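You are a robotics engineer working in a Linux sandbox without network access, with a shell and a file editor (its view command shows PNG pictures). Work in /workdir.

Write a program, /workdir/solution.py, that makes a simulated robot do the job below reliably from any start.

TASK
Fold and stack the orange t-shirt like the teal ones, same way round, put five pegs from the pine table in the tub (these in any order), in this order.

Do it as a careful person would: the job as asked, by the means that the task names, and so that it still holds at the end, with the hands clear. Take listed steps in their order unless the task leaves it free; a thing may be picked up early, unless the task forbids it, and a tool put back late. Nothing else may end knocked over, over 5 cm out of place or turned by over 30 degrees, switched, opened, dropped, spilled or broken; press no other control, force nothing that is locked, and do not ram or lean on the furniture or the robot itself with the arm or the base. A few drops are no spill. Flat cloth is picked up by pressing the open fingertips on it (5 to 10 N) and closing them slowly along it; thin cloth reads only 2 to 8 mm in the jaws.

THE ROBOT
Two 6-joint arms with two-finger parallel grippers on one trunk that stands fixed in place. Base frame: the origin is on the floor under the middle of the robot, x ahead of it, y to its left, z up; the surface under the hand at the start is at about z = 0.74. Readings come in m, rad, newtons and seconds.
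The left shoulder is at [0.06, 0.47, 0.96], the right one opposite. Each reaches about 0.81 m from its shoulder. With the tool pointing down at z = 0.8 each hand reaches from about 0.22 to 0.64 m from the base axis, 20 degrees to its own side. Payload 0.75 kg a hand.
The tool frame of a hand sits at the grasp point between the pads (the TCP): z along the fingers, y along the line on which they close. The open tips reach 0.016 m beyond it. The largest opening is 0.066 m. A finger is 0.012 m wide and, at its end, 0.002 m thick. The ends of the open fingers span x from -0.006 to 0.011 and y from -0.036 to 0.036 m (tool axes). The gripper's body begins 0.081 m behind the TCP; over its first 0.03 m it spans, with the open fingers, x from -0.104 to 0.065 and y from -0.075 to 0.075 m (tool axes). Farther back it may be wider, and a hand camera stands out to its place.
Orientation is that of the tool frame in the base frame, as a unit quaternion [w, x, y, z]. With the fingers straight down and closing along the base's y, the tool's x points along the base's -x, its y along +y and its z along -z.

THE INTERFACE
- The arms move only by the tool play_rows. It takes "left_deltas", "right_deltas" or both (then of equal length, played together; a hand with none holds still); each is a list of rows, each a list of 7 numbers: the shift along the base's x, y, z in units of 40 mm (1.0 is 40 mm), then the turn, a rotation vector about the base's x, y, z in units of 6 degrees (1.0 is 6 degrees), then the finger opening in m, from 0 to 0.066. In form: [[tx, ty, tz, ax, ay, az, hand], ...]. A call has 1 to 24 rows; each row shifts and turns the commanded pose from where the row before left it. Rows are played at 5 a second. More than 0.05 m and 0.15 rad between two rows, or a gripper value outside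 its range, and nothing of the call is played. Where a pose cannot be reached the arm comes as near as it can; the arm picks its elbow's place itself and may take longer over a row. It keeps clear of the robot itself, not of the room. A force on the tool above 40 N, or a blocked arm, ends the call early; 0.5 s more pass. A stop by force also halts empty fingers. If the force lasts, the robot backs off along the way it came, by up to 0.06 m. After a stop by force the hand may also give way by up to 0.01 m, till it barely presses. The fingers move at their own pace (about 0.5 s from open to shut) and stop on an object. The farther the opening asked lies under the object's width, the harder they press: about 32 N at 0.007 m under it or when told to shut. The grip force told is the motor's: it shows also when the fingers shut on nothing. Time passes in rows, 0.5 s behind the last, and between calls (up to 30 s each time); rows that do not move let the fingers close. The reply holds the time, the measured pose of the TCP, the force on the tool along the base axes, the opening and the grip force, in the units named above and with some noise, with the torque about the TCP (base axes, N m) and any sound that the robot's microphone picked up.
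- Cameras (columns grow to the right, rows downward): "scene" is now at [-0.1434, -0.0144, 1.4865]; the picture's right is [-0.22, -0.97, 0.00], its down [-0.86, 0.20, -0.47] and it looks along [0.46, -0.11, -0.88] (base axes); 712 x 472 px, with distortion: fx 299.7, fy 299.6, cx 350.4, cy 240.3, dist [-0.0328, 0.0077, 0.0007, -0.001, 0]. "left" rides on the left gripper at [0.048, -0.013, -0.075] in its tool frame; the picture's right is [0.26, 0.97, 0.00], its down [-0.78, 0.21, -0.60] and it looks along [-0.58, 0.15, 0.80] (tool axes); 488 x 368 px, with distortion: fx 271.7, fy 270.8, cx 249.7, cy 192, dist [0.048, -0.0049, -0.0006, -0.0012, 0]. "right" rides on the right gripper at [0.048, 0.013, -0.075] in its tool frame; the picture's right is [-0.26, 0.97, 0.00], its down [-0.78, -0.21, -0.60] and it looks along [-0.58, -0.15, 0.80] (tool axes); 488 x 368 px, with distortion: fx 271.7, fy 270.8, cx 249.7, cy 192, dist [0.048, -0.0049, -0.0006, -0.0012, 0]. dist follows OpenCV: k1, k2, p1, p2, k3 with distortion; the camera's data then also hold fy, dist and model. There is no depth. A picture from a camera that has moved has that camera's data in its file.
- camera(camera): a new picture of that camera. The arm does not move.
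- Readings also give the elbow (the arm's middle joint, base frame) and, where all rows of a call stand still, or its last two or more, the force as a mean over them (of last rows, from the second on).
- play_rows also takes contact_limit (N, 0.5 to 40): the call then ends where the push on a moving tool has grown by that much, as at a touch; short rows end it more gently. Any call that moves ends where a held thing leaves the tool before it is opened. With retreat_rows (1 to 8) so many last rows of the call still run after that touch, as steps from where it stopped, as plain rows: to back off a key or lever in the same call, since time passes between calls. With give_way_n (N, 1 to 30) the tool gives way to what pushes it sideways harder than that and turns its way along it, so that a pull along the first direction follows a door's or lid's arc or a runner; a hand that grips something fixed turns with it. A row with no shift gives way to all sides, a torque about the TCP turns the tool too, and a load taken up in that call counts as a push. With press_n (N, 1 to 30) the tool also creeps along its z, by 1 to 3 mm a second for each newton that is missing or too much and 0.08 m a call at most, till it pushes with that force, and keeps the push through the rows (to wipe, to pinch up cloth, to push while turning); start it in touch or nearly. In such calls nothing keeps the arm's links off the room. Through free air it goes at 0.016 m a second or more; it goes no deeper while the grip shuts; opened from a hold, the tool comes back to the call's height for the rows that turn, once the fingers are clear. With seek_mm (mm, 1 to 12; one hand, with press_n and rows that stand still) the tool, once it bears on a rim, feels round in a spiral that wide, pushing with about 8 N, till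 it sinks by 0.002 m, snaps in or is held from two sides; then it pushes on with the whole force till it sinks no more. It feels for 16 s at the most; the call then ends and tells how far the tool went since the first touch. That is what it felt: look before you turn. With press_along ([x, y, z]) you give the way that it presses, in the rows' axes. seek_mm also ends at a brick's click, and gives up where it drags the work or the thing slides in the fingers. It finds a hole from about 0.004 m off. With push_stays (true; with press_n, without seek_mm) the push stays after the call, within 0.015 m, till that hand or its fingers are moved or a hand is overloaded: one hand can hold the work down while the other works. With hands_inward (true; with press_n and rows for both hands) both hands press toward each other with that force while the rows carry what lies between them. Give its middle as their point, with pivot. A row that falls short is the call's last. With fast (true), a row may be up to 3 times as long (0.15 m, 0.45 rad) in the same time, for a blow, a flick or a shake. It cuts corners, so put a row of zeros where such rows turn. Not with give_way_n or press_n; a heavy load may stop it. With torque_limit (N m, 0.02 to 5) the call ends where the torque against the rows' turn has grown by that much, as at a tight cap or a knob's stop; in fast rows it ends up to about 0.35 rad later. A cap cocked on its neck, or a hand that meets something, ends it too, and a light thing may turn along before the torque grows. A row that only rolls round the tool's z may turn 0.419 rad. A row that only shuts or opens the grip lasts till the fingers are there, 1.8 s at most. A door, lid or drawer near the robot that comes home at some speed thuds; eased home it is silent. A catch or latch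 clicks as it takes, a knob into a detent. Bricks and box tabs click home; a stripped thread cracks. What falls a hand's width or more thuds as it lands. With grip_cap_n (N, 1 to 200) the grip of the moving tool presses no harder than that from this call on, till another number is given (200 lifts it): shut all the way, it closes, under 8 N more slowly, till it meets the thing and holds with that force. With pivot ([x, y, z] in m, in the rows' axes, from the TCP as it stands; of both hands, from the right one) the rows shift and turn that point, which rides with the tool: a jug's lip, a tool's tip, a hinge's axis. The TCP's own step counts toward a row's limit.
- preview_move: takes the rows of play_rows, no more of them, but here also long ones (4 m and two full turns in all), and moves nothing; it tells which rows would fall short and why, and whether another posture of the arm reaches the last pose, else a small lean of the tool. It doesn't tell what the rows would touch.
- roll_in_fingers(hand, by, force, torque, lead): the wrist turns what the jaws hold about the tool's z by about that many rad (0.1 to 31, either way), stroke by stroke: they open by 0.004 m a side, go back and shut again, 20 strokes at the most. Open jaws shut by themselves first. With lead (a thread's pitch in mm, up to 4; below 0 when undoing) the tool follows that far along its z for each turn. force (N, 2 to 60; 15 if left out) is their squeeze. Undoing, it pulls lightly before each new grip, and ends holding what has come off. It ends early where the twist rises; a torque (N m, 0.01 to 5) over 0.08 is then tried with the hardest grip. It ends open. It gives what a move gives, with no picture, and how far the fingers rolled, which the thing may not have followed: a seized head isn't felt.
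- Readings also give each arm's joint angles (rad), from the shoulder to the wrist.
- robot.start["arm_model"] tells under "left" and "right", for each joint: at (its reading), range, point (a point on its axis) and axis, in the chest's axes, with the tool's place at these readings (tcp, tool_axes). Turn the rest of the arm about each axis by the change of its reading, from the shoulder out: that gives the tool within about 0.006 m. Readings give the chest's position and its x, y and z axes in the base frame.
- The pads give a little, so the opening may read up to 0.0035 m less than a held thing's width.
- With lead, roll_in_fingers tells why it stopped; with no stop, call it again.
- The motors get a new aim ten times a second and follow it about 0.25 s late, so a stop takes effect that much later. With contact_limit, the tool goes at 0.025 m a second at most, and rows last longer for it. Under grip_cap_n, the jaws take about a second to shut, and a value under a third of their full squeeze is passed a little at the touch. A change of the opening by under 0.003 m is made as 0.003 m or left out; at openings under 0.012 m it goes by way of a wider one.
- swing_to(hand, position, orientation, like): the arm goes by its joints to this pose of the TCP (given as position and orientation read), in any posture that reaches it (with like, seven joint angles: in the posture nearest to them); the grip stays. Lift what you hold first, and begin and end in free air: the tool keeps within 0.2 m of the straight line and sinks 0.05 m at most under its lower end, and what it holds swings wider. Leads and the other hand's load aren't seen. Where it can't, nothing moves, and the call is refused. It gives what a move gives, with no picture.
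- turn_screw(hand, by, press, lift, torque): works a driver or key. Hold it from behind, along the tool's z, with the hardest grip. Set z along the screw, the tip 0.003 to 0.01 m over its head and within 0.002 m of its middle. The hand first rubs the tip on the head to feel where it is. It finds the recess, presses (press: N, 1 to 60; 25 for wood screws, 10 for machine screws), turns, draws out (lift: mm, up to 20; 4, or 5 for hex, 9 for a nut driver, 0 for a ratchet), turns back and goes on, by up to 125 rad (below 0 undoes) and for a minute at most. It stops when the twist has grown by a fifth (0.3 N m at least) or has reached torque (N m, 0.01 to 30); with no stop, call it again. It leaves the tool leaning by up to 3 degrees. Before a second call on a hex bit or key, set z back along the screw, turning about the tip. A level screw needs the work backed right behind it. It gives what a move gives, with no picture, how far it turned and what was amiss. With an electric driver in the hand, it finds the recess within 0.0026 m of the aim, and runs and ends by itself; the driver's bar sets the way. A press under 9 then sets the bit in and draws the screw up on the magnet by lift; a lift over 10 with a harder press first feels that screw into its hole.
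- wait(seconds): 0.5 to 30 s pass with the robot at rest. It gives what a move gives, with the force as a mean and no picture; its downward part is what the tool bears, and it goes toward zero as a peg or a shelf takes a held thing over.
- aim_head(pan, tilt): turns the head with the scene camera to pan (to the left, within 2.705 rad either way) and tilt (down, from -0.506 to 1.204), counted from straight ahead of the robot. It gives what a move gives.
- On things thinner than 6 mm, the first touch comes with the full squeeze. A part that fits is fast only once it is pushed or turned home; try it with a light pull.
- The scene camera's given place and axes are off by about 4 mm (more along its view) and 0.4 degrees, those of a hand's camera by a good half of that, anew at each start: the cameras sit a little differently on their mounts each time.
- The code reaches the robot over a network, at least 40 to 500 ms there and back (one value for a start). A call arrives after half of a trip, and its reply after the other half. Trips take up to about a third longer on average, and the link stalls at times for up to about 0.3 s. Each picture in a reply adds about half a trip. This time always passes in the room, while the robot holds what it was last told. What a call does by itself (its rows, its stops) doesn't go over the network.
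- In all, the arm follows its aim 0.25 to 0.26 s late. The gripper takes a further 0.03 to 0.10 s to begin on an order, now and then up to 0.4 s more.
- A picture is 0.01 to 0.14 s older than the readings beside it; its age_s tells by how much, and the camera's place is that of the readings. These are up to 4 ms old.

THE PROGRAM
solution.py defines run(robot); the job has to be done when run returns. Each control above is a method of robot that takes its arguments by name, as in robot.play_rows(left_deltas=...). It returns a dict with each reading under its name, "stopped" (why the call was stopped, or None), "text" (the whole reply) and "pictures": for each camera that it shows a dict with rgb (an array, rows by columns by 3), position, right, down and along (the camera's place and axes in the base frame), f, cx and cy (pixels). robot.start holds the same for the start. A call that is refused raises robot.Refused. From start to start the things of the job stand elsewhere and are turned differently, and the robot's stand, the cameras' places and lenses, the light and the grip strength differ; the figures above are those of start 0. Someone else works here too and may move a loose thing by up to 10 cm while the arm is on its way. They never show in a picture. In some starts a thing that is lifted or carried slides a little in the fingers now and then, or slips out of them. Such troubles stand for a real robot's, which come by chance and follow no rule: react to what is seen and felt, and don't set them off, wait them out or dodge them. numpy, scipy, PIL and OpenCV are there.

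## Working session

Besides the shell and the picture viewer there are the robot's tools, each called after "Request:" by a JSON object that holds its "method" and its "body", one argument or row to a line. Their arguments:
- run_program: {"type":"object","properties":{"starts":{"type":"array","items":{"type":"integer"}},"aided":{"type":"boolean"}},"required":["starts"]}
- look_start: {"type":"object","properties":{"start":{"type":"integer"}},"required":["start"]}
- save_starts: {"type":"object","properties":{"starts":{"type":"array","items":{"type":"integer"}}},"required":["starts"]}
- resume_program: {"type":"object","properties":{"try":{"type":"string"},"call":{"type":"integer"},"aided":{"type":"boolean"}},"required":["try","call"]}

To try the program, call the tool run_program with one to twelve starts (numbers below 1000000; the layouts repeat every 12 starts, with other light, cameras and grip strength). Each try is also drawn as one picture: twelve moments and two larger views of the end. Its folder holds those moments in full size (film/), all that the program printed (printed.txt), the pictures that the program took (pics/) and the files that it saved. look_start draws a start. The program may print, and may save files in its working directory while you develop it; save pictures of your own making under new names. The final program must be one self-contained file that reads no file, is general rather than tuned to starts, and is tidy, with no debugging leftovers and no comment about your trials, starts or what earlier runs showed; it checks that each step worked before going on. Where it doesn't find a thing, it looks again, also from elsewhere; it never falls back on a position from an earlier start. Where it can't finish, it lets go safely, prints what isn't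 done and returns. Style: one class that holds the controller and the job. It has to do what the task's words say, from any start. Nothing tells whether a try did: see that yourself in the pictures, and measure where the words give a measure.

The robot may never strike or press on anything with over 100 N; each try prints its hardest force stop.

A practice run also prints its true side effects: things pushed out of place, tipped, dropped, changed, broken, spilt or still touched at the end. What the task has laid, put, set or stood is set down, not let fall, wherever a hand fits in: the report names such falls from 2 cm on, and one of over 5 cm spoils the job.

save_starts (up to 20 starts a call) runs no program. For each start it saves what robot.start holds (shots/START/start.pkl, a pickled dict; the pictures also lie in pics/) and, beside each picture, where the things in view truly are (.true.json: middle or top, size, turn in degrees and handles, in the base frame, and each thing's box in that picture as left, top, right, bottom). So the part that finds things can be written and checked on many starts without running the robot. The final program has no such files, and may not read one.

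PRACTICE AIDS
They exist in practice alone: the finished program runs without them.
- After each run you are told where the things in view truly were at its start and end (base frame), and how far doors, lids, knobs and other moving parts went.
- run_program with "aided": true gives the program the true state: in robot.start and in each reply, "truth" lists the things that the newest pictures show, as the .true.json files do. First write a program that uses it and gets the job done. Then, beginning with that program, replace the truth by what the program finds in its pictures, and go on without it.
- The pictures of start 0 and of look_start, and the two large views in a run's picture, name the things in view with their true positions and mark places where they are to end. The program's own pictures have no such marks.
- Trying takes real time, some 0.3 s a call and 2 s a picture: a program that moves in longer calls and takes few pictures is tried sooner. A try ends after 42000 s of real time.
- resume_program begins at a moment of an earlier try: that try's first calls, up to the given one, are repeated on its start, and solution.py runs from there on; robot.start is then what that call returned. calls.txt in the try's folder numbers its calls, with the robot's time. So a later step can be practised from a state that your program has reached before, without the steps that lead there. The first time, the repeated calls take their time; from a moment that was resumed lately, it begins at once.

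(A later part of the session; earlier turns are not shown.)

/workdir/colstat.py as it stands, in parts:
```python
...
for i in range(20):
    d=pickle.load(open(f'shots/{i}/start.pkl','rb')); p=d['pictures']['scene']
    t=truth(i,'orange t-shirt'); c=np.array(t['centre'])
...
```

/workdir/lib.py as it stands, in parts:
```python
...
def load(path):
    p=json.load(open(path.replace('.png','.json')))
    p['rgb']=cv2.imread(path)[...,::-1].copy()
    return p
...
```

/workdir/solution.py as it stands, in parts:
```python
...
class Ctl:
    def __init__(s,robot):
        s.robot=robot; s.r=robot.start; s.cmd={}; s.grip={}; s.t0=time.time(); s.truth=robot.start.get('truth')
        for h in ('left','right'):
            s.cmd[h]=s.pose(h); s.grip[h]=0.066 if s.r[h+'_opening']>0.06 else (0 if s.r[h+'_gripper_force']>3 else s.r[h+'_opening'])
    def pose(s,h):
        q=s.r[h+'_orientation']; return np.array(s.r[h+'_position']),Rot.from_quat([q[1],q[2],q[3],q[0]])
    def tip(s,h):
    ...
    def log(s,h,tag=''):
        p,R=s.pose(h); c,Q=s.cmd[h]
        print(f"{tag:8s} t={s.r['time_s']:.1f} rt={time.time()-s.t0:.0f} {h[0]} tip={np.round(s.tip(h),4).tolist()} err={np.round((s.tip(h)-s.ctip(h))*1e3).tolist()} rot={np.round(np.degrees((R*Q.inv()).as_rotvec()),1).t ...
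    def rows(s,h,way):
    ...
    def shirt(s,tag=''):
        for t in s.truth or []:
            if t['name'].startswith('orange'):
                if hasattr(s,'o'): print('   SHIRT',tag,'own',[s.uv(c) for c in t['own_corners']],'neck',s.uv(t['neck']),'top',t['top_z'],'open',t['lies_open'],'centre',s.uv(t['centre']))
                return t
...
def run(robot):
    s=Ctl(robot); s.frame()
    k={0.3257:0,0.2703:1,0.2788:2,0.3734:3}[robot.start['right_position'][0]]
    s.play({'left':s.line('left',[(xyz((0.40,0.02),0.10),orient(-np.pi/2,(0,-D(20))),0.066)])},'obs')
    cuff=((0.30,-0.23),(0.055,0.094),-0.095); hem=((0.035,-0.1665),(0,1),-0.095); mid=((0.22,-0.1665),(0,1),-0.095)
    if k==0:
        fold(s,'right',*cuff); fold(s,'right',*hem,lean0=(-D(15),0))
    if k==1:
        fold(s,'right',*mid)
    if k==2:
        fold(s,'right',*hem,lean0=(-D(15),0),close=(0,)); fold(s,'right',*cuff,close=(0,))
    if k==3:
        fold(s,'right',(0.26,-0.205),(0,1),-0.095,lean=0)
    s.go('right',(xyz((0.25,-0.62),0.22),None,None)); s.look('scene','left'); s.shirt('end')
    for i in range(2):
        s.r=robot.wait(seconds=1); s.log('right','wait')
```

```bash
cd /workdir; cat > dev/base.py <<'EOF'
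import numpy as np, time, cv2
from scipy.spatial.transform import Rotation as Rot
DOWN=Rot.from_matrix(np.diag([-1.,1,-1]))
TABLE=0.74
TIP=0.016
D=np.radians
SH={'left':np.array([0.06,0.47,0.96]),'right':np.array([0.06,-0.47,0.96])}
HALF=np.array([[0,0],[0,0.1665],[0.268,0.1665],[0.253,0.203],[0.347,0.257],[0.41,0.142],[0.452,0.055],[0.435,0]])
LOG=open('log.txt','w')
def say(*a):
    print(*a,file=LOG,flush=True)
def orient(yaw,lean=(0,0)):
    return Rot.from_rotvec([lean[1],-lean[0],0])*Rot.from_euler('z',yaw)*DOWN
def unit(a): return np.array([np.cos(a),np.sin(a)])
def ang(v): return float(np.arctan2(v[1],v[0]))
def perp(v): return np.array([-v[1],v[0]])
def xyz(p,h): return np.array([p[0],p[1],TABLE+h])
def project(p,P):
    d=np.asarray(P,float)-np.asarray(p['position'])
    z=np.maximum(d@np.asarray(p['along']),1e-3); x=d@np.asarray(p['right'])/z; y=d@np.asarray(p['down'])/z
    k1,k2,p1,p2,k3=p['dist']; r=np.minimum(x*x+y*y,4); s=1+k1*r+k2*r*r+k3*r**3
    return np.stack([p['f']*(x*s+2*p1*x*y+p2*(r+2*x*x))+p['cx'],p['fy']*(y*s+p1*(r+2*y*y)+2*p2*x*y)+p['cy']],-1)
class View:
    def __init__(s,p):
        s.p=p; s.rgb=cv2.GaussianBlur(p['rgb'].astype(np.float32),(0,0),0.6)+4
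        g=np.stack(np.meshgrid(np.arange(0.25,0.8,0.005),np.arange(-0.6,0.6,0.005)),-1)
        a,b,l=s.chroma(g,0); m=(b<-0.12)&(a>-0.05)&(a<0.36)
        s.a0,s.b0,s.l0=np.median(a[m]),np.median(b[m]),np.median(l[m])
    def chroma(s,xy,h):
        uv=project(s.p,np.concatenate([xy,np.broadcast_to(TABLE+np.asarray(h),xy.shape[:-1])[...,None]],-1)).astype(np.float32)
        c=cv2.remap(s.rgb,uv[...,0],uv[...,1],cv2.INTER_LINEAR,borderValue=(4,4,4))
        return np.log(c[...,0]/c[...,1]),np.log(c[...,2]/c[...,1]),c.mean(-1)
    def edges(s,pts,nrm,h,back=0.03,out=0.03):
        t=np.arange(-back,out+0.008,0.001)
        a,b,l=s.chroma(pts[:,None]+t[None,:,None]*nrm[:,None],h); o=(a-s.a0)/0.4
        free=(np.abs(o)<0.35)&(b<s.b0+0.15)|(o<-1.1)
        res=np.full(len(pts),np.nan)
        for i in range(len(pts)):
            k=np.nonzero((o[i,:-8]>=0.5)&(o[i,1:-7]<0.5))[0]
            if len(k):
                k=k[np.argmin(np.abs(t[k]))]
                if free[i,k+4:k+8].all(): res[i]=t[k]+0.001*(o[i,k]-0.5)/(o[i,k]-o[i,k+1])
        return res
def outline(poly,step=0.012):
    P=[];N=[]
    for a,b in zip(poly[:-1],poly[1:]):
        L=np.linalg.norm(b-a); n=max(1,int(L/step)); d=(b-a)/L
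        for k in range(n): P.append(a+(b-a)*(k+0.5)/n); N.append(perp(d))
    return np.array(P),np.array(N)
class Ctl:
    def __init__(s,robot):
        s.robot=robot; s.r=robot.start; s.cmd={}; s.grip={}; s.t0=time.time(); s.truth=robot.start.get('truth') or []; s.known={}
        s.note()
        for h in ('left','right'):
            s.cmd[h]=s.pose(h); s.grip[h]=0.066 if s.r[h+'_opening']>0.06 else (0 if s.r[h+'_gripper_force']>3 else s.r[h+'_opening'])
    def note(s):
        for t in s.truth:
            if t['name'].startswith('folded') and t['centre'][2]>0.76: s.known['pile']=t
    def pose(s,h):
        q=s.r[h+'_orientation']; return np.array(s.r[h+'_position']),Rot.from_quat([q[1],q[2],q[3],q[0]])
    def tip(s,h):
        p,R=s.pose(h); return p+R.apply([0,0,TIP])
    def ctip(s,h):
        p,R=s.cmd[h]; return p+R.apply([0,0,TIP])
    def log(s,h,tag=''):
        p,R=s.pose(h); c,Q=s.cmd[h]
        say(f"{tag:8s} t={s.r['time_s']:.1f} rt={time.time()-s.t0:.0f} {h[0]} tip={np.round(s.tip(h),4).tolist()} err={np.round((s.tip(h)-s.ctip(h))*1e3).tolist()} rot={np.round(np.degrees((R*Q.inv()).as_rotvec()),1).tolist()} F={s.r[h+'_contact_force']} o={s.r[h+'_opening']} g={s.r[h+'_gripper_force']} q={s.r[h+'_joint angles']} {s.r['stopped'] or ''}")
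    def rows(s,h,way):
        p,R=s.cmd[h]; out=[]
        for t,Q,o in way:
            q=t-Q.apply([0,0,TIP])
            out.append([*((q-p)/0.04),*((Q*R.inv()).as_rotvec()/D(6)),float(o)]); p,R=q,Q
        return [[float(x) for x in r] for r in out],(p,R)
    def play(s,ways,tag='',**kw):
        n=max(len(w) for w in ways.values())
        ways={h:w+[w[-1]]*(n-len(w)) for h,w in ways.items()}
        for i in range(0,n,24):
            a={}
            for h,w in ways.items():
                a[h+'_deltas'],s.cmd[h]=s.rows(h,w[i:i+24]); s.grip[h]=w[i:i+24][-1][2]
            s.r=s.robot.play_rows(**a,**kw)
            for h in ways: s.log(h,tag)
            for l in s.r['text'].split('\n'):
                if 'short' in l or 'sound' in l or 'heard' in l: say('   !!',l)
            if s.r['stopped']:
                for h in ways: s.cmd[h]=s.pose(h)
                return False
        return True
    def line(s,h,pts,step=0.04,turn=0.13,start=None):
        t0,R0,o0=start or (s.ctip(h),s.cmd[h][1],s.grip[h]); out=[]
        for t,R,o in pts:
            R=R0 if R is None else R; o=o0 if o is None else o; t=t0 if t is None else np.asarray(t,float)
            rv=(R*R0.inv()).as_rotvec()
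            n=max(1,int(np.ceil(max(np.linalg.norm(t-t0)/step,np.linalg.norm(rv)/turn)-1e-6)))
            for k in range(1,n+1): out.append((t0+(t-t0)*k/n,Rot.from_rotvec(rv*k/n)*R0,o))
            t0,R0,o0=t,R,o
        return out
    def go(s,h,*pts,step=0.04,tag='go',**kw):
        return s.play({h:s.line(h,pts,step)},tag,**kw)
    def look(s,*cams):
        for c in cams:
            r=s.robot.camera(camera=c); s.truth=r.get('truth') or s.truth; s.note()
            if c=='scene': s.view=View(r['pictures'][c])
        return r
    def shirt(s,tag=''):
        for t in s.truth or []:
            if t['name'].startswith('orange'):
                if hasattr(s,'o'): say('   SHIRT',tag,'own',[s.uv(c) for c in t['own_corners']],'neck',s.uv(t['neck']),'top',t['top_z'],'open',t['lies_open'],'centre',s.uv(t['centre']),'corners',[s.uv(c)[:2] for c in t['corners']])
                return t
    def setframe(s,o,a):
        s.o=np.array(o); s.a=a; s.u=unit(a); s.v=perp(s.u)
    def frame(s):
        c=np.array(s.shirt()['own_corners'])[:,:2]; v=c[1]-c[0]
        s.setframe((c[0]+c[1])/2,ang(v)-np.pi/2)
    def fit(s,P,N,h=0.003):
        for reach in (0.04,0.03,0.02,0.01,0.01):
            M=np.array([s.u,s.v]); p=s.o+P@M; n=N@M
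            d=s.view.edges(p,n,h,reach,reach); k=~np.isnan(d); c=p.mean(0)
            A=np.c_[n,(p-c)[:,0]*n[:,1]-(p-c)[:,1]*n[:,0]][k]; w=np.ones(k.sum())
            for _ in range(5):
                x=np.linalg.solve((A.T*w)@A+1e-4*np.eye(3),(A.T*w)@d[k]); w=1/(1+((A@x-d[k])/0.003)**2)
            r=s.o-c; s.setframe(c+x[:2]+r*np.cos(x[2])+perp(r)*np.sin(x[2]),s.a+x[2])
        say('   FIT',np.round(s.o,4),round(np.degrees(s.a),1),k.mean().round(2),np.sqrt(np.mean((A@x-d[k])**2)).round(4))
    def side(s,sg,v=0.095,us=np.arange(0.04,0.42,0.02)):
        p=np.array([s.xy(u,sg*v) for u in us])
        return us,v+s.view.edges(p,np.tile(sg*s.v,(len(us),1)),0.008,0.05,0.07)
    def xy(s,u,v): return s.o+u*s.u+v*s.v
    def uv(s,p):
        d=np.array(p[:2])-s.o; return [round(float(d@s.u),3),round(float(d@s.v),3),round(p[2]-TABLE,3)]
    def lean_for(s,hand,p,h,dirn=None,base=(0,0),reach=0.585):
        rad=p-SH[hand][:2]; rad/=np.linalg.norm(rad)
        dirn=rad if dirn is None else dirn*np.sign(dirn@rad)
        for k in np.arange(0,0.9,0.02):
            L=np.array(base)+dirn*k
            if np.linalg.norm(xyz(p,h)-orient(0,L).apply([0,0,0.216])-SH[hand])<reach: break
        return L
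    def pinch(s,h,p,R,w,h0=0.002,push=0.016,close=(0,),hover=0.09,pic=False):
        s.go(h,(xyz(p,hover),R,w),(xyz(p,0.02+h0),R,w),tag='above')
        if pic: s.look(h)
        e=xyz(p,0)-s.tip(h); e[2]=0
        s.go(h,(xyz(p,h0-push)+e*0.8,R,w),step=0.012,tag='down')
        for _ in range(3):
            if s.r[h+'_contact_force'][2]>10: break
            s.go(h,(s.ctip(h)-[0,0,0.005],R,w),tag='more')
        c=s.ctip(h)
        s.play({h:[(c,R,w*k) for k in close]},'close')
    def arc(s,h,p1,yaw0,yaw1,lean0,lean1,height,end,n=11):
        p0=s.ctip(h)[:2]; way=[(xyz(p0,0.012),None,0)]; h0=0.012
        for k in range(1,n+1):
            f=k/n; g=(1-np.cos(np.pi*f))/2*0.5+f*0.5
            p=p0+(p1-p0)*g; z=h0+(end-h0)*f+(height-(h0+end)/2)*np.sin(np.pi*f)
            L=s.lean_for(h,p,z,base=np.array(lean0)+(np.array(lean1)-np.array(lean0))*f,reach=0.592)
            way.append((xyz(p,z),orient(yaw0+(yaw1-yaw0)*f,L),0))
        return s.line(h,way,step=0.047,turn=0.147)
    def park(s):
        s.go('right',(xyz((0.26,-0.48),0.28),orient(0),None),tag='park',step=0.048)
    def variant(s,starts):
        return starts.index(START[tuple(s.robot.start['right_position'])])
EOF
cat > mk.py <<'EOF'
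import sys,glob,pickle,os
c='dev/starts.pkl'
S=pickle.load(open(c,'rb')) if os.path.exists(c) else {}
for f in glob.glob('shots/*/start.pkl'):
    n=int(f.split('/')[1])
    if n not in S.values(): S[tuple(pickle.load(open(f,'rb'))['right_position'])]=n
pickle.dump(S,open(c,'wb'))
open('solution.py','w').write(''.join(open('dev/'+a).read()+'\n' for a in sys.argv[1:])+f'START={S!r}\n')
compile(open('solution.py').read(),'s','exec')
EOF
cat > dev/e2.py <<'EOF'
def release(s,h,fwd,V,end):
    c=s.ctip(h); R=s.cmd[h][1]; c=c.copy(); c[2]+=np.clip(TABLE+end-s.tip(h)[2],-0.012,0.012)*0.7
    s.play({h:[(c,R,V['ro'])]},'open')
    s.go(h,(c+np.r_[fwd*V['sweep'],0.004],None,None),(c+np.r_[fwd*(V['sweep']+0.005),0.04],None,None),(c+np.r_[fwd*0.0,0.11],None,None),step=0.025,tag='away')
def side(s,sg,V):
    h='right'; w=V['w']; L=V['L']
    lo,hi=HALF[3]*[1,sg],HALF[4]*[1,sg]; e=lo+(hi-lo)*V['at']; n=np.array([0.5,-sg*0.866])
    a=e+n*(L-w/2); m=e+n*L; y0=sg*D(30)
    b=np.array([m[0]+V['du'],2*sg*V['line']-m[1]+sg*w/2*0.8-sg*0.004])
    l0=s.lean_for(h,s.xy(*a),0.05,unit(s.a+y0))
    s.pinch(h,s.xy(*a),orient(s.a+y0,l0),w)
    s.look(h)
    s.play({h:s.arc(h,s.xy(*b),s.a+y0,s.a-y0,l0,s.v*sg*V['lean'],V['hf']*abs(m[1]-sg*V['line']),0.016)},'arc')
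    release(s,h,-sg*s.v,V,0.018)
    s.park(); s.look('scene')
def half(s,V):
    h='right'; w=V['hw']; L=V['hL']
    if V['opt']==1:
        a=s.xy(L-w/2,0); b=s.xy(0.43-L-w/2*0.8+0.004,0); fwd=s.u
        l0=-s.u*D(15) if a[0]<0.27 else np.zeros(2); l1=np.zeros(2)
    else:
        a=s.xy(0.435-L+w/2,0); b=s.xy(L+w/2*0.8-0.004,0); fwd=-s.u
        l0=s.lean_for(h,a,0.03,reach=0.595); l1=np.zeros(2)
    y=s.a+np.pi/2
    s.pinch(h,a,orient(y,l0),w,hover=0.07)
    s.look(h)
    s.play({h:s.arc(h,b,y,y,l0,l1,V['hh'],0.025,n=14)},'arc')
    s.look('scene')
    release(s,h,fwd,dict(V,sweep=0.025),0.028)
    s.park(); s.look('scene'); s.shirt('half')
def closeup(s,p):
    s.go('right',(xyz(p-[0.03,0],0.2),orient(0,(-D(12),0)),0.066)); s.look('right')
def run(robot):
    s=Ctl(robot); s.frame()
    k=s.variant([0,1,7,8,12,13,19,20,24,25,31,32])
    V=dict(w=0.03,L=0.022,at=0.5,du=0.015,line=0.097,lean=D(35),hf=0.6,ro=0.012,sweep=0.04,opt=1+k%2,hw=0.036,hL=0.026,hh=0.13)
    V.update([{},dict(du=0.03),dict(L=0.016),dict(w=0.022,L=0.016),dict(hf=0.9),dict(hf=0.4,hh=0.09),dict(at=0.3,hh=0.09),dict(at=0.7,hh=0.18),dict(ro=0.025,hh=0.18),dict(lean=0),dict(lean=D(48),hw=0.045,hL=0.032),dict(du=0.03,hf=0.9,hw=0.025,hL=0.02)][k])
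    say(V)
    s.play({'left':s.line('left',[(xyz((0.42,0.06),0.13),orient(-np.pi/2,(0,-D(10))),0.066)]),'right':s.line('right',[(xyz((0.26,-0.48),0.28),orient(0),None)])},'obs')
    s.look('scene')
    P,N=outline(HALF); s.fit(np.r_[P,P*[1,-1]],np.r_[N,N*[1,-1]]); s.shirt('start')
    side(s,-1,V); s.shirt('right raw')
    s.fit(np.r_[P,P[-4:]*[1,-1]],np.r_[N,N[-4:]*[1,-1]]); s.shirt('right'); say('   EDGE R',np.round(s.side(-1)[1],3).tolist())
    side(s,1,V); s.shirt('left raw')
    us,r=s.side(-1); us,l=s.side(1); m=(l-r)/2; ok=~np.isnan(m); say('   EDGE R',np.round(r,3).tolist(),'\n   EDGE L',np.round(l,3).tolist())
    b,a=np.polyfit(us[ok],m[ok],1); s.setframe(s.xy(0,a),s.a+b)
    d=s.view.edges(np.array([s.xy(0.435,v) for v in (-0.01,0,0.01)]),np.tile(s.u,(3,1)),0.003); s.setframe(s.xy(np.nan_to_num(np.nanmedian(d)),0),s.a)
    s.shirt('left'); s.look('left')
    half(s,V); s.look('left')
    closeup(s,s.xy(0.33 if V['opt']==1 else 0.11,0))
EOF
python3 mk.py base.py e2.py
```

```text
(no output)
```

Request:
{"method": "run_program", "body": {
  "starts": [0,1,7,8,12,13,19,20,24,25,31,32],
  "aided": true
}}

```text
start 0: the program ran to its end; ended at 53 s after 35 calls; force stops 1, the hardest at 42 N; side effects: none; picture: runs/006_start0/film.png
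truly, at the start (base frame, m): orange t-shirt middle [0.441, -0.265, 0.742], its own corners (two of the hem, then the upper outer ends) [[0.228, -0.454, 0.742], [0.193, -0.123, 0.742], [0.529, -0.001, 0.743], [0.582, -0.504, 0.743]], the middle of its top edge [0.643, -0.243, 0.742], 100% lying open; peg middle [0.304, 0.161, 0.748], turned 112.0 degrees; peg tub top [0.739, 0.26, 0.744], turned 75.0 degrees; peg middle [0.327, -0.06, 0.748], turned -169.0 degrees; peg middle [0.59, 0.117, 0.748], turned -60.0 degrees; peg middle [0.236, 0.002, 0.748], turned 89.0 degrees; peg middle [0.469, 0.12, 0.748], turned -23.0 degrees
truly, at the end (base frame, m): orange t-shirt middle [0.431, -0.264, 0.75], its own corners (two of the hem, then the upper outer ends) [[0.225, -0.348, 0.746], [0.206, -0.207, 0.746], [0.495, -0.318, 0.767], [0.533, -0.257, 0.746]], the middle of its top edge [0.618, -0.238, 0.755], 48% lying open; peg middle [0.304, 0.161, 0.748], turned 112.0 degrees; peg tub top [0.739, 0.26, 0.744], turned 75.0 degrees; peg middle [0.327, -0.06, 0.748], turned -169.0 degrees; peg middle [0.236, 0.002, 0.748], turned 89.0 degrees; peg middle [0.469, 0.12, 0.748], turned -23.0 degrees; tub middle [0.739, 0.26, 0.762], turned 75.0 degrees; folded teal t-shirt middle [0.356, -0.616, 0.771], turned -90.0 degrees; folded teal t-shirt middle [0.355, -0.613, 0.75], turned -93.0 degrees

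start 1: the program ran to its end; ended at 66 s after 37 calls; force stops 1, the hardest at 41 N; side effects: none; picture: runs/006_start1/film.png
truly, at the start (base frame, m): orange t-shirt middle [0.441, -0.264, 0.742], its own corners (two of the hem, then the upper outer ends) [[0.228, -0.454, 0.742], [0.193, -0.123, 0.742], [0.529, -0.001, 0.743], [0.582, -0.503, 0.743]], the middle of its top edge [0.643, -0.243, 0.742], 100% lying open; peg middle [0.417, 0.182, 0.748], turned -141.0 degrees; peg tub top [0.699, 0.211, 0.744], turned -175.0 degrees; peg middle [0.51, 0.152, 0.748], turned 153.0 degrees; peg middle [0.346, -0.03, 0.748], turned -105.0 degrees; peg middle [0.472, 0.042, 0.748], turned -131.0 degrees; peg middle [0.368, 0.058, 0.748], turned -47.0 degrees
truly, at the end (base frame, m): orange t-shirt middle [0.381, -0.28, 0.761], its own corners (two of the hem, then the upper outer ends) [[0.25, -0.287, 0.746], [0.289, -0.216, 0.745], [0.238, -0.266, 0.753], [0.463, -0.299, 0.767]], the middle of its top edge [0.375, -0.337, 0.742], 25% lying open; peg middle [0.417, 0.182, 0.748], turned -141.0 degrees; peg tub top [0.699, 0.211, 0.744], turned -175.0 degrees; peg middle [0.51, 0.152, 0.748], turned 153.0 degrees; peg middle [0.346, -0.026, 0.748], turned -107.0 degrees; peg middle [0.472, 0.042, 0.748], turned -131.0 degrees; peg middle [0.368, 0.058, 0.748], turned -47.0 degrees; tub middle [0.699, 0.211, 0.762], turned -175.0 degrees; folded teal t-shirt middle [0.36, -0.651, 0.771], turned -80.0 degrees; folded teal t-shirt middle [0.36, -0.642, 0.75], turned -83.0 degrees
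solution.py:206: RuntimeWarning: All-NaN slice encountered
  d=s.view.edges(np.array([s.xy(0.435,v) for v in (-0.01,0,0.01)]),np.tile(s.u,(3,1)),0.003); s.setframe(s.xy(np.nan_to_num(np.nanmedian(d)),0),s.a)

start 7: the program ran to its end; ended at 51 s after 35 calls; force stops 1, the hardest at 50 N; side effects: none; picture: runs/006_start7/film.png
truly, at the start (base frame, m): orange t-shirt middle [0.456, -0.265, 0.742], its own corners (two of the hem, then the upper outer ends) [[0.253, -0.466, 0.742], [0.201, -0.137, 0.742], [0.53, 0.002, 0.743], [0.609, -0.497, 0.743]], the middle of its top edge [0.656, -0.234, 0.742], 100% lying open; peg middle [0.279, -0.047, 0.748], turned 59.0 degrees; peg tub top [0.727, 0.302, 0.744], turned -100.0 degrees; peg middle [0.403, 0.048, 0.748], turned -93.0 degrees; peg middle [0.268, 0.188, 0.748], turned -10.0 degrees; peg middle [0.536, 0.031, 0.748], turned -4.0 degrees; peg middle [0.574, 0.121, 0.748], turned 94.0 degrees; tub middle [0.727, 0.302, 0.762], turned -100.0 degrees
truly, at the end (base frame, m): orange t-shirt middle [0.448, -0.26, 0.747], its own corners (two of the hem, then the upper outer ends) [[0.238, -0.361, 0.747], [0.212, -0.219, 0.747], [0.55, -0.291, 0.771], [0.56, -0.206, 0.751]], the middle of its top edge [0.645, -0.224, 0.742], 55% lying open; peg middle [0.279, -0.047, 0.748], turned 59.0 degrees; peg tub top [0.727, 0.302, 0.744], turned -100.0 degrees; peg middle [0.403, 0.048, 0.748], turned -93.0 degrees; peg middle [0.268, 0.188, 0.748], turned -10.0 degrees; peg middle [0.536, 0.031, 0.748], turned -4.0 degrees; peg middle [0.574, 0.121, 0.748], turned 94.0 degrees; tub middle [0.727, 0.302, 0.762], turned -100.0 degrees; folded teal t-shirt middle [0.367, -0.649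, 0.771], turned -97.0 degrees; folded teal t-shirt middle [0.365, -0.651, 0.75], turned -99.0 degrees

start 8: the program ran to its end; ended at 63 s after 37 calls; force stops 1, the hardest at 42 N; side effects: none; picture: runs/006_start8/film.png
truly, at the start (base frame, m): orange t-shirt middle [0.441, -0.265, 0.742], its own corners (two of the hem, then the upper outer ends) [[0.228, -0.454, 0.742], [0.193, -0.123, 0.742], [0.529, -0.001, 0.743], [0.582, -0.504, 0.743]], the middle of its top edge [0.643, -0.243, 0.742], 100% lying open; peg middle [0.479, 0.058, 0.748], turned 35.0 degrees; peg tub top [0.687, 0.298, 0.744], turned 105.0 degrees; peg middle [0.379, 0.184, 0.748], turned -112.0 degrees; peg middle [0.361, 0.087, 0.748], turned -169.0 degrees; peg middle [0.577, 0.062, 0.748], turned 154.0 degrees; peg middle [0.347, 0.01, 0.748], turned 170.0 degrees
truly, at the end (base frame, m): orange t-shirt middle [0.477, -0.241, 0.749], its own corners (two of the hem, then the upper outer ends) [[0.25, -0.316, 0.747], [0.272, -0.198, 0.757], [0.625, -0.269, 0.76], [0.558, -0.238, 0.759]], the middle of its top edge [0.67, -0.207, 0.742], 48% lying open; peg middle [0.479, 0.058, 0.748], turned 35.0 degrees; peg tub top [0.687, 0.298, 0.744], turned 105.0 degrees; peg middle [0.379, 0.184, 0.748], turned -112.0 degrees; peg middle [0.361, 0.087, 0.748], turned -169.0 degrees; peg middle [0.577, 0.062, 0.748], turned 154.0 degrees; peg middle [0.347, 0.01, 0.748], turned 170.0 degrees; tub middle [0.687, 0.298, 0.762], turned 105.0 degrees; folded teal t-shirt middle [0.36, -0.629, 0.771], turned -72.0 degrees; folded teal t-shirt middle [0.358, -0.623, 0.75], turned -74.0 degrees

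start 12: the program ran to its end; ended at 69 s after 35 calls; force stops 1, the hardest at 43 N; side effects: none; picture: runs/006_start12/film.png
truly, at the start (base frame, m): orange t-shirt middle [0.441, -0.265, 0.742], its own corners (two of the hem, then the upper outer ends) [[0.228, -0.454, 0.742], [0.193, -0.123, 0.742], [0.529, -0.001, 0.743], [0.582, -0.504, 0.743]], the middle of its top edge [0.643, -0.243, 0.742], 100% lying open; peg middle [0.304, 0.161, 0.748], turned 112.0 degrees; peg tub top [0.739, 0.26, 0.744], turned 75.0 degrees; peg middle [0.327, -0.06, 0.748], turned -169.0 degrees; peg middle [0.59, 0.117, 0.748], turned -60.0 degrees; peg middle [0.236, 0.002, 0.748], turned 89.0 degrees; peg middle [0.469, 0.12, 0.748], turned -23.0 degrees; tub middle [0.739, 0.26, 0.762], turned 75.0 degrees
truly, at the end (base frame, m): orange t-shirt middle [0.443, -0.255, 0.748], its own corners (two of the hem, then the upper outer ends) [[0.28, -0.419, 0.742], [0.21, -0.203, 0.746], [0.523, -0.278, 0.773], [0.554, -0.184, 0.752]], the middle of its top edge [0.639, -0.241, 0.742], 55% lying open; peg middle [0.304, 0.161, 0.748], turned 112.0 degrees; peg middle [0.327, -0.06, 0.748], turned -169.0 degrees; peg middle [0.236, 0.002, 0.748], turned 89.0 degrees; peg middle [0.469, 0.12, 0.748], turned -23.0 degrees; tub middle [0.739, 0.26, 0.762], turned 75.0 degrees; folded teal t-shirt middle [0.356, -0.616, 0.771], turned -90.0 degrees; folded teal t-shirt middle [0.355, -0.613, 0.75], turned -93.0 degrees

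start 13: the program ran to its end; ended at 61 s after 34 calls; force stops 0; side effects: none; picture: runs/006_start13/film.png
truly, at the start (base frame, m): orange t-shirt middle [0.441, -0.264, 0.742], its own corners (two of the hem, then the upper outer ends) [[0.228, -0.454, 0.742], [0.193, -0.123, 0.742], [0.529, -0.001, 0.743], [0.582, -0.503, 0.743]], the middle of its top edge [0.643, -0.243, 0.742], 100% lying open; peg middle [0.417, 0.182, 0.748], turned -141.0 degrees; peg tub top [0.699, 0.211, 0.744], turned -175.0 degrees; peg middle [0.51, 0.152, 0.748], turned 153.0 degrees; peg middle [0.346, -0.03, 0.748], turned -105.0 degrees; peg middle [0.472, 0.042, 0.748], turned -131.0 degrees; peg middle [0.368, 0.058, 0.748], turned -47.0 degrees; tub middle [0.699, 0.211, 0.762], turned -175.0 degrees
truly, at the end (base frame, m): orange t-shirt middle [0.34, -0.294, 0.757], its own corners (two of the hem, then the upper outer ends) [[0.21, -0.381, 0.747], [0.219, -0.231, 0.754], [0.418, -0.326, 0.751], [0.378, -0.266, 0.764]], the middle of its top edge [0.243, -0.285, 0.749], 28% lying open; peg middle [0.417, 0.182, 0.748], turned -141.0 degrees; peg tub top [0.699, 0.211, 0.744], turned -175.0 degrees; peg middle [0.51, 0.152, 0.748], turned 153.0 degrees; peg middle [0.346, -0.03, 0.748], turned -105.0 degrees; peg middle [0.472, 0.042, 0.748], turned -131.0 degrees; peg middle [0.368, 0.058, 0.748], turned -47.0 degrees; tub middle [0.699, 0.211, 0.762], turned -175.0 degrees; folded teal t-shirt middle [0.36, -0.651, 0.771], turned -80.0 degrees; folded teal t-shirt middle [0.36, -0.642, 0.75], turned -83.0 degrees

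start 19: the program ran to its end; ended at 56 s after 35 calls; force stops 1, the hardest at 40 N; side effects: none; picture: runs/006_start19/film.png
truly, at the start (base frame, m): orange t-shirt middle [0.456, -0.265, 0.742], its own corners (two of the hem, then the upper outer ends) [[0.253, -0.466, 0.742], [0.201, -0.137, 0.742], [0.53, 0.002, 0.743], [0.609, -0.497, 0.743]], the middle of its top edge [0.656, -0.234, 0.742], 100% lying open; peg middle [0.279, -0.047, 0.748], turned 59.0 degrees; peg tub top [0.727, 0.302, 0.744], turned -100.0 degrees; peg middle [0.403, 0.048, 0.748], turned -93.0 degrees; peg middle [0.268, 0.188, 0.748], turned -10.0 degrees; peg middle [0.536, 0.031, 0.748], turned -4.0 degrees; peg middle [0.574, 0.121, 0.748], turned 94.0 degrees; tub middle [0.727, 0.302, 0.762], turned -100.0 degrees
truly, at the end (base frame, m): orange t-shirt middle [0.451, -0.252, 0.749], its own corners (two of the hem, then the upper outer ends) [[0.238, -0.326, 0.747], [0.213, -0.208, 0.747], [0.527, -0.264, 0.788], [0.527, -0.277, 0.775]], the middle of its top edge [0.65, -0.229, 0.742], 54% lying open; peg middle [0.279, -0.047, 0.748], turned 59.0 degrees; peg tub top [0.727, 0.302, 0.744], turned -100.0 degrees; peg middle [0.403, 0.048, 0.748], turned -93.0 degrees; peg middle [0.268, 0.188, 0.748], turned -10.0 degrees; peg middle [0.536, 0.031, 0.748], turned -4.0 degrees; peg middle [0.574, 0.121, 0.748], turned 94.0 degrees; tub middle [0.727, 0.302, 0.762], turned -100.0 degrees

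start 20: the program ran to its end; ended at 64 s after 37 calls; force stops 1, the hardest at 43 N; side effects: none; picture: runs/006_start20/film.png
truly, at the start (base frame, m): orange t-shirt middle [0.441, -0.265, 0.742], its own corners (two of the hem, then the upper outer ends) [[0.228, -0.454, 0.742], [0.193, -0.123, 0.742], [0.529, -0.001, 0.743], [0.582, -0.504, 0.743]], the middle of its top edge [0.643, -0.243, 0.742], 100% lying open; peg middle [0.479, 0.058, 0.748], turned 35.0 degrees; peg tub top [0.687, 0.298, 0.744], turned 105.0 degrees; peg middle [0.379, 0.184, 0.748], turned -112.0 degrees; peg middle [0.361, 0.087, 0.748], turned -169.0 degrees; peg middle [0.577, 0.062, 0.748], turned 154.0 degrees; peg middle [0.347, 0.01, 0.748], turned 170.0 degrees
truly, at the end (base frame, m): orange t-shirt middle [0.33, -0.205, 0.758], its own corners (two of the hem, then the upper outer ends) [[0.265, -0.273, 0.755], [0.295, -0.192, 0.753], [0.21, -0.26, 0.746], [0.307, -0.124, 0.751]], the middle of its top edge [0.348, -0.18, 0.792], 26% lying open; peg middle [0.479, 0.058, 0.748], turned 35.0 degrees; peg tub top [0.687, 0.298, 0.744], turned 105.0 degrees; peg middle [0.379, 0.184, 0.748], turned -112.0 degrees; peg middle [0.361, 0.087, 0.748], turned -169.0 degrees; peg middle [0.577, 0.062, 0.748], turned 154.0 degrees; peg middle [0.347, 0.01, 0.748], turned 170.0 degrees; tub middle [0.687, 0.298, 0.762], turned 105.0 degrees
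solution.py:206: RuntimeWarning: All-NaN slice encountered
  d=s.view.edges(np.array([s.xy(0.435,v) for v in (-0.01,0,0.01)]),np.tile(s.u,(3,1)),0.003); s.setframe(s.xy(np.nan_to_num(np.nanmedian(d)),0),s.a)

start 24: the program ran to its end; ended at 68 s after 35 calls; force stops 1, the hardest at 42 N; side effects: none; picture: runs/006_start24/film.png
truly, at the start (base frame, m): orange t-shirt middle [0.441, -0.265, 0.742], its own corners (two of the hem, then the upper outer ends) [[0.228, -0.454, 0.742], [0.193, -0.123, 0.742], [0.529, -0.001, 0.743], [0.582, -0.504, 0.743]], the middle of its top edge [0.643, -0.243, 0.742], 100% lying open; peg middle [0.304, 0.161, 0.748], turned 112.0 degrees; peg tub top [0.739, 0.26, 0.744], turned 75.0 degrees; peg middle [0.327, -0.06, 0.748], turned -169.0 degrees; peg middle [0.59, 0.117, 0.748], turned -60.0 degrees; peg middle [0.236, 0.002, 0.748], turned 89.0 degrees; peg middle [0.469, 0.12, 0.748], turned -23.0 degrees
truly, at the end (base frame, m): orange t-shirt middle [0.433, -0.261, 0.749], its own corners (two of the hem, then the upper outer ends) [[0.222, -0.337, 0.747], [0.211, -0.202, 0.746], [0.491, -0.311, 0.776], [0.539, -0.258, 0.753]], the middle of its top edge [0.634, -0.24, 0.748], 49% lying open; peg middle [0.304, 0.161, 0.748], turned 112.0 degrees; peg middle [0.327, -0.06, 0.748], turned -169.0 degrees; peg middle [0.236, 0.002, 0.748], turned 89.0 degrees; peg middle [0.469, 0.12, 0.748], turned -23.0 degrees; tub middle [0.739, 0.26, 0.762], turned 75.0 degrees; folded teal t-shirt middle [0.356, -0.616, 0.771], turned -90.0 degrees; folded teal t-shirt middle [0.355, -0.613, 0.75], turned -93.0 degrees

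start 25: the program ran to its end; ended at 62 s after 37 calls; force stops 1, the hardest at 40 N; side effects: none; picture: runs/006_start25/film.png
truly, at the start (base frame, m): orange t-shirt middle [0.441, -0.265, 0.742], its own corners (two of the hem, then the upper outer ends) [[0.228, -0.454, 0.742], [0.193, -0.123, 0.742], [0.529, -0.001, 0.743], [0.582, -0.504, 0.743]], the middle of its top edge [0.643, -0.243, 0.742], 100% lying open; peg middle [0.417, 0.182, 0.748], turned -141.0 degrees; peg tub top [0.699, 0.21, 0.744], turned -175.0 degrees; peg middle [0.51, 0.151, 0.748], turned 153.0 degrees; peg middle [0.346, -0.03, 0.748], turned -105.0 degrees; peg middle [0.472, 0.042, 0.748], turned -131.0 degrees; peg middle [0.368, 0.057, 0.748], turned -48.0 degrees
truly, at the end (base frame, m): orange t-shirt middle [0.365, -0.286, 0.756], its own corners (two of the hem, then the upper outer ends) [[0.233, -0.348, 0.748], [0.237, -0.208, 0.75], [0.418, -0.316, 0.746], [0.377, -0.293, 0.749]], the middle of its top edge [0.276, -0.296, 0.758], 30% lying open; peg middle [0.417, 0.182, 0.748], turned -141.0 degrees; peg tub top [0.699, 0.21, 0.744], turned -175.0 degrees; peg middle [0.51, 0.151, 0.748], turned 153.0 degrees; peg middle [0.346, -0.03, 0.748], turned -105.0 degrees; peg middle [0.472, 0.042, 0.748], turned -131.0 degrees; peg middle [0.368, 0.057, 0.748], turned -48.0 degrees; tub middle [0.699, 0.21, 0.762], turned -175.0 degrees; folded teal t-shirt middle [0.36, -0.651, 0.771], turned -80.0 degrees; folded teal t-shirt middle [0.36, -0.642, 0.75], turned -83.0 degrees

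start 31: the program ran to its end; ended at 63 s after 35 calls; force stops 1, the hardest at 40 N; side effects: none; picture: runs/006_start31/film.png
truly, at the start (base frame, m): orange t-shirt middle [0.456, -0.265, 0.742], its own corners (two of the hem, then the upper outer ends) [[0.253, -0.466, 0.742], [0.201, -0.137, 0.742], [0.53, 0.002, 0.743], [0.609, -0.497, 0.743]], the middle of its top edge [0.656, -0.234, 0.742], 100% lying open; peg middle [0.279, -0.047, 0.748], turned 59.0 degrees; peg tub top [0.727, 0.302, 0.744], turned -100.0 degrees; peg middle [0.403, 0.048, 0.748], turned -93.0 degrees; peg middle [0.268, 0.188, 0.748], turned -10.0 degrees; peg middle [0.536, 0.031, 0.748], turned -4.0 degrees; peg middle [0.574, 0.121, 0.748], turned 94.0 degrees; tub middle [0.727, 0.302, 0.762], turned -100.0 degrees
truly, at the end (base frame, m): orange t-shirt middle [0.464, -0.234, 0.75], its own corners (two of the hem, then the upper outer ends) [[0.242, -0.28, 0.748], [0.268, -0.196, 0.751], [0.544, -0.21, 0.771], [0.504, -0.189, 0.745]], the middle of its top edge [0.661, -0.204, 0.742], 43% lying open; peg middle [0.286, -0.022, 0.748], turned 62.0 degrees; peg tub top [0.727, 0.302, 0.744], turned -100.0 degrees; peg middle [0.403, 0.048, 0.748], turned -93.0 degrees; peg middle [0.268, 0.188, 0.748], turned -10.0 degrees; peg middle [0.535, 0.042, 0.748], turned 18.0 degrees; peg middle [0.574, 0.121, 0.748], turned 94.0 degrees; tub middle [0.727, 0.302, 0.762], turned -100.0 degrees
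solution.py:206: RuntimeWarning: All-NaN slice encountered
  d=s.view.edges(np.array([s.xy(0.435,v) for v in (-0.01,0,0.01)]),np.tile(s.u,(3,1)),0.003); s.setframe(s.xy(np.nan_to_num(np.nanmedian(d)),0),s.a)

start 32: the program ran to its end; ended at 66 s after 35 calls; force stops 1, the hardest at 40 N; side effects: none; picture: runs/006_start32/film.png
truly, at the start (base frame, m): orange t-shirt middle [0.441, -0.264, 0.742], its own corners (two of the hem, then the upper outer ends) [[0.228, -0.454, 0.742], [0.193, -0.123, 0.742], [0.529, -0.001, 0.743], [0.582, -0.503, 0.743]], the middle of its top edge [0.643, -0.243, 0.742], 100% lying open; peg middle [0.479, 0.058, 0.748], turned 35.0 degrees; peg tub top [0.687, 0.298, 0.744], turned 105.0 degrees; peg middle [0.379, 0.184, 0.748], turned -112.0 degrees; peg middle [0.361, 0.087, 0.748], turned -169.0 degrees; peg middle [0.577, 0.063, 0.748], turned 154.0 degrees; peg middle [0.347, 0.01, 0.748], turned 170.0 degrees
truly, at the end (base frame, m): orange t-shirt middle [0.485, -0.233, 0.749], its own corners (two of the hem, then the upper outer ends) [[0.296, -0.374, 0.742], [0.333, -0.094, 0.745], [0.604, -0.241, 0.775], [0.611, -0.176, 0.75]], the middle of its top edge [0.671, -0.219, 0.742], 50% lying open; peg middle [0.479, 0.058, 0.748], turned 35.0 degrees; peg tub top [0.687, 0.298, 0.744], turned 105.0 degrees; peg middle [0.379, 0.184, 0.748], turned -112.0 degrees; peg middle [0.361, 0.087, 0.748], turned -169.0 degrees; peg middle [0.577, 0.063, 0.748], turned 154.0 degrees; peg middle [0.347, 0.01, 0.748], turned 170.0 degrees; tub middle [0.687, 0.298, 0.762], turned 105.0 degrees; folded teal t-shirt middle [0.36, -0.629, 0.771], turned -72.0 degrees; folded teal t-shirt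 middle [0.358, -0.623, 0.75], turned -74.0 degrees
```

```bash
cd /workdir; R=$(for i in 0 1 7 8 12 13 19 20 24 25 31 32; do echo -n "006_start$i:1,2 "; done); BOX=0.18,0.72,-0.46,0.04 RES=0.0018 python3 mont.py /tmp/a.png o 6 $R; cut -c1-170 runs/006_start0/log.txt; grep -h -B1 "passed its" runs/006_*/log.txt | sed 's/ rot=[^]]*]//; s/ q=.*//' | cut -c1-130 | grep -v "^--" | head -12
```

```text
{'w': 0.03, 'L': 0.022, 'at': 0.5, 'du': 0.015, 'line': 0.097, 'lean': np.float64(0.6108652381980153), 'hf': 0.6, 'ro': 0.012, 'sweep': 0.04, 'opt': 1, 'hw': 0.036, 'hL':
obs      t=3.2 rt=5 l tip=[0.4146, 0.0631, 0.8719] err=[-5.0, 3.0, 2.0] rot=[0.3, 1.8, -0.2] F=[-16.7, 16.5, -1.2] o=0.0659 g=0.1 q=[0.798, 0.646, 0.0, 1.192, 0.152, 1.20
obs      t=3.2 rt=5 r tip=[0.2618, -0.4821, 1.0246] err=[2.0, -2.0, 5.0] rot=[0.8, 0.3, 0.0] F=[12.1, 1.3, 3.8] o=0.0659 g=0.1 q=[-0.073, -0.517, 0.0, 2.121, 0.014, 1.545
   FIT [ 0.2051 -0.2831] 6.1 0.79 0.0023
   SHIRT start own [[0.005, -0.172, 0.002], [0.005, 0.16, 0.002], [0.352, 0.246, 0.003], [0.351, -0.26, 0.003]] neck [0.44, -0.007, 0.002] top 0.747 open 1.0 centre [0.23
above    t=6.2 rt=10 r tip=[0.5293, -0.4748, 0.7687] err=[-1.0, -1.0, 7.0] rot=[0.7, -0.7, 0.1] F=[4.3, -0.5, 5.6] o=0.03 g=0.1 q=[-0.016, 0.641, 0.0, 1.576, 0.014, 0.915
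down     t=7.6 rt=25 r tip=[0.5312, -0.4747, 0.7419] err=[-0.0, -2.0, 16.0] rot=[0.5, -1.0, 0.0] F=[-15.2, -0.3, 18.2] o=0.03 g=0.6 q=[-0.014, 0.7, 0.0, 1.574, 0.014, 0.8
close    t=8.6 rt=48 r tip=[0.5329, -0.4745, 0.7418] err=[1.0, -2.0, 16.0] rot=[0.5, -1.3, 0.1] F=[-9.7, -0.5, 17.6] o=0.0032 g=32.5 q=[-0.014, 0.7, 0.0, 1.571, 0.012, 0.
arc      t=11.8 rt=121 r tip=[0.5246, -0.2426, 0.7581] err=[-4.0, -3.0, 2.0] rot=[1.1, 0.7, -0.5] F=[-20.3, -15.7, 4.5] o=0.0029 g=31.6 q=[0.653, 1.087, 0.0, 0.859, -0.48
open     t=12.8 rt=140 r tip=[0.5255, -0.2419, 0.7576] err=[-3.0, -2.0, 2.0] rot=[0.9, 0.9, -0.0] F=[-20.3, -17.7, 4.3] o=0.012 g=0.1 q=[0.653, 1.093, 0.0, 0.85, -0.492, 
away     t=14.9 rt=161 r tip=[0.5234, -0.2407, 0.8467] err=[-5.0, -1.0, -19.0] rot=[-0.3, 2.5, -0.1] F=[25.5, 20.8, -3.8] o=0.012 g=0.1 q=[0.656, 0.986, 0.0, 0.761, -0.49
park     t=17.3 rt=166 r tip=[0.2638, -0.4813, 1.0245] err=[4.0, -1.0, 5.0] rot=[0.6, 0.3, 0.3] F=[9.7, -0.2, 3.6] o=0.012 g=0.1 q=[-0.066, -0.51, 0.0, 2.117, 0.01, 1.541
   SHIRT right raw own [[0.015, -0.069, 0.006], [0.013, 0.158, 0.002], [0.356, 0.232, 0.001], [0.362, 0.048, 0.012]] neck [0.438, -0.022, 0.002] top 0.767 open 0.77 centr
   FIT [ 0.2046 -0.2868] 4.7 0.79 0.0018
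   SHIRT right own [[0.017, -0.065, 0.006], [0.01, 0.162, 0.002], [0.352, 0.244, 0.001], [0.362, 0.06, 0.012]] neck [0.439, -0.008, 0.002] top 0.767 open 0.77 centre [0.2
   EDGE R [0.08, 0.08, 0.082, 0.082, 0.082, 0.083, 0.083, 0.082, 0.083, 0.083, 0.084, 0.084, 0.084, 0.085, 0.086, 0.087, 0.087, 0.089, 0.09]
above    t=21.3 rt=173 r tip=[0.4884, -0.0409, 0.7681] err=[-0.0, -2.0, 6.0] rot=[1.0, 0.3, -0.1] F=[3.5, 3.4, 4.3] o=0.0298 g=0.0 q=[0.789, 1.045, 0.0, 0.784, -0.007, 1.
down     t=22.7 rt=186 r tip=[0.4907, -0.0388, 0.7442] err=[2.0, -2.0, 18.0] rot=[1.5, -0.5, -0.1] F=[-14.7, -15.3, 16.4] o=0.0298 g=0.1 q=[0.789, 1.082, 0.0, 0.794, -0.0
close    t=23.7 rt=206 r tip=[0.4942, -0.0398, 0.7441] err=[5.0, -3.0, 18.0] rot=[1.4, -1.0, -0.1] F=[-16.2, -18.7, 14.6] o=0.0029 g=32.2 q=[0.785, 1.087, 0.0, 0.787, -0.
arc      t=27.0 rt=260 r tip=[0.5277, -0.2694, 0.7597] err=[-2.0, -0.0, 4.0] rot=[-0.1, -0.8, -0.0] F=[-8.2, 0.0, 4.4] o=0.0027 g=32.5 q=[0.162, 0.78, 0.0, 1.497, 0.77, 0
open     t=28.3 rt=279 r tip=[0.5273, -0.2699, 0.7589] err=[-3.0, -1.0, 4.0] rot=[0.1, -0.4, -0.4] F=[-1.4, -0.1, 4.8] o=0.0124 g=0.1 q=[0.159, 0.784, 0.0, 1.497, 0.775, 
away     t=30.7 rt=300 r tip=[0.5232, -0.2733, 0.8471] err=[-7.0, -4.0, -18.0] rot=[-0.1, 2.0, -0.8] F=[-1.0, -0.5, -8.8] o=0.0124 g=0.0 q=[0.154, 0.616, 0.0, 1.466, 0.68
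park     t=32.9 rt=303 r tip=[0.2658, -0.4786, 1.0227] err=[6.0, 1.0, 3.0] rot=[1.3, 0.1, -0.0] F=[10.0, 0.3, 3.4] o=0.0124 g=0.1 q=[-0.065, -0.506, 0.0, 2.119, 0.021, 1.
   SHIRT left raw own [[0.021, -0.064, 0.006], [0.013, 0.077, 0.006], [0.357, -0.032, 0.02], [0.36, 0.066, 0.015]] neck [0.439, 0.009, 0.002] top 0.773 open 0.53 centre [
   EDGE R [0.08, 0.079, 0.08, 0.08, 0.078, 0.078, 0.077, 0.076, 0.076, 0.075, 0.076, 0.076, 0.075, 0.076, 0.075, 0.076, 0.075, 0.076, 0.076] 
   EDGE L [0.099, 0.1, 0.101, 0.101, 0.103, 0.102, 0.102, 0.103, 0.103, 0.105, 0.104, 0.105, 0.106, 0.105, 0.106, 0.107, 0.108, 0.109, 0.11]
   SHIRT left own [[0.017, -0.074, 0.006], [0.011, 0.068, 0.006], [0.353, -0.048, 0.02], [0.358, 0.049, 0.015]] neck [0.435, -0.009, 0.002] top 0.773 open 0.53 centre [0.
above    t=36.8 rt=309 r tip=[0.2149, -0.2793, 0.772] err=[0.0, -3.0, 10.0] rot=[0.6, 0.7, -0.4] F=[3.7, 0.1, 5.3] o=0.0363 g=0.0 q=[0.738, 0.251, 0.0, 2.344, 0.248, 0.77
down     t=38.5 rt=322 r tip=[0.2143, -0.2761, 0.748] err=[-1.0, -2.0, 22.0] rot=[0.9, 0.6, -0.7] F=[-1.9, -1.8, 6.1] o=0.0355 g=0.1 q=[0.745, 0.333, 0.0, 2.344, 0.278, 0
more     t=39.2 rt=337 r tip=[0.2144, -0.2762, 0.7475] err=[0.0, -0.0, 5.0] rot=[0.3, -0.0, -0.1] F=[-5.5, -7.2, 18.7] o=0.0353 g=0.0 q=[0.756, 0.333, 0.0, 2.344, 0.258, 
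close    t=40.2 rt=351 r tip=[0.2155, -0.2765, 0.745] err=[1.0, -0.0, 2.0] rot=[0.4, -0.3, -0.1] F=[-1.7, -2.7, 7.5] o=0.0 g=23.2 q=[0.756, 0.34, 0.0, 2.344, 0.257, 0.675
arc      t=44.0 rt=369 r tip=[0.5956, -0.236, 0.7615] err=[-3.0, 1.0, -3.0] rot=[0.2, 0.4, 0.2] F=[-27.7, -11.5, 2.2] o=0.0 g=23.4 q=[0.41, 1.091, 0.0, 0.71, 0.005, 1.347
open     t=45.4 rt=372 r tip=[0.597, -0.2363, 0.761] err=[-1.0, 1.0, -9.0] rot=[0.1, 0.3, 0.2] F=[3.8, 2.4, 0.9] o=0.012 g=0.1 q=[0.41, 1.098, 0.0, 0.7, 0.003, 1.349, -1.
away     t=46.4 rt=374 r tip=[0.6129, -0.2336, 0.7678] err=[14.0, 4.0, -112.0] rot=[0.2, 0.2, 0.2] F=[-27.5, -10.1, 3.6] o=0.012 g=0.0 q=[0.403, 1.23, 0.0, 0.41, 0.003, 1
   !! right hand out of reach, approached as far as the arm can: row 2 (row 2: joint 2 at its end (1 is at the shoulder); short by 0.008 m and 0.0 rad)
park     t=49.7 rt=412 r tip=[0.2815, -0.4781, 0.9107] err=[22.0, 2.0, -109.0] rot=[-0.9, 0.7, 0.9] F=[12.4, -0.2, -1.3] o=0.012 g=0.0 q=[-0.019, -0.337, 0.0, 2.381, -0.0
   SHIRT half own [[0.011, -0.072, 0.006], [0.006, 0.07, 0.006], [0.282, -0.07, 0.027], [0.326, -0.013, 0.006]] neck [0.413, -0.003, 0.015] top 0.789 open 0.48 centre [0.
go       t=52.4 rt=418 r tip=[0.5207, -0.2448, 0.829] err=[16.0, -1.0, -111.0] rot=[-1.2, 0.2, 0.7] F=[-21.0, -10.7, -0.4] o=0.0657 g=0.1 q=[0.426, 0.853, 0.0, 0.963, 0.0
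above    t=36.8 rt=309 r tip=[0.2149, -0.2793, 0.772] err=[0.0, -3.0, 10.0] F=[3.7, 0.1, 5.3] o=0.0363 g=0.0
down     t=38.5 rt=322 r tip=[0.2143, -0.2761, 0.748] err=[-1.0, -2.0, 22.0] F=[-1.9, -1.8, 6.1] o=0.0355 g=0.1
   !! right hand out of reach, approached as far as the arm can: row 15 (row 15: joint 2 at its end (1 is at the shoulder); short 
down     t=27.4 rt=301 r tip=[0.5076, -0.0229, 0.75] err=[11.0, 48.0, 24.0] F=[-22.7, -22.7, 3.2] o=0.0302 g=0.0
above    t=48.6 rt=454 r tip=[0.2165, -0.2834, 0.7728] err=[1.0, -0.0, 11.0] F=[2.6, 1.5, 5.4] o=0.036 g=0.1
down     t=50.5 rt=471 r tip=[0.2182, -0.2811, 0.7476] err=[3.0, 2.0, 22.0] F=[-1.2, -0.8, 7.1] o=0.0347 g=0.1
above    t=39.3 rt=339 r tip=[0.2347, -0.2756, 0.7728] err=[1.0, -0.0, 11.0] F=[2.4, 0.7, 6.4] o=0.0364 g=0.1
down     t=41.1 rt=357 r tip=[0.236, -0.2734, 0.7482] err=[3.0, 2.0, 22.0] F=[-2.4, -2.4, 5.7] o=0.0354 g=0.0
   !! right hand out of reach, approached as far as the arm can: row 15 (row 15: joint 2 at its end (1 is at the shoulder); short 
down     t=23.0 rt=233 r tip=[0.5334, -0.0099, 0.7526] err=[20.0, 47.0, 27.0] F=[-20.2, -20.4, 3.4] o=0.0302 g=0.0
above    t=45.3 rt=372 r tip=[0.2138, -0.2745, 0.7733] err=[2.0, 0.0, 11.0] F=[2.7, 1.3, 6.6] o=0.036 g=0.1
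down     t=47.4 rt=388 r tip=[0.2139, -0.2725, 0.7476] err=[3.0, 3.0, 22.0] F=[-1.9, -2.0, 5.9] o=0.0353 g=0.0
```

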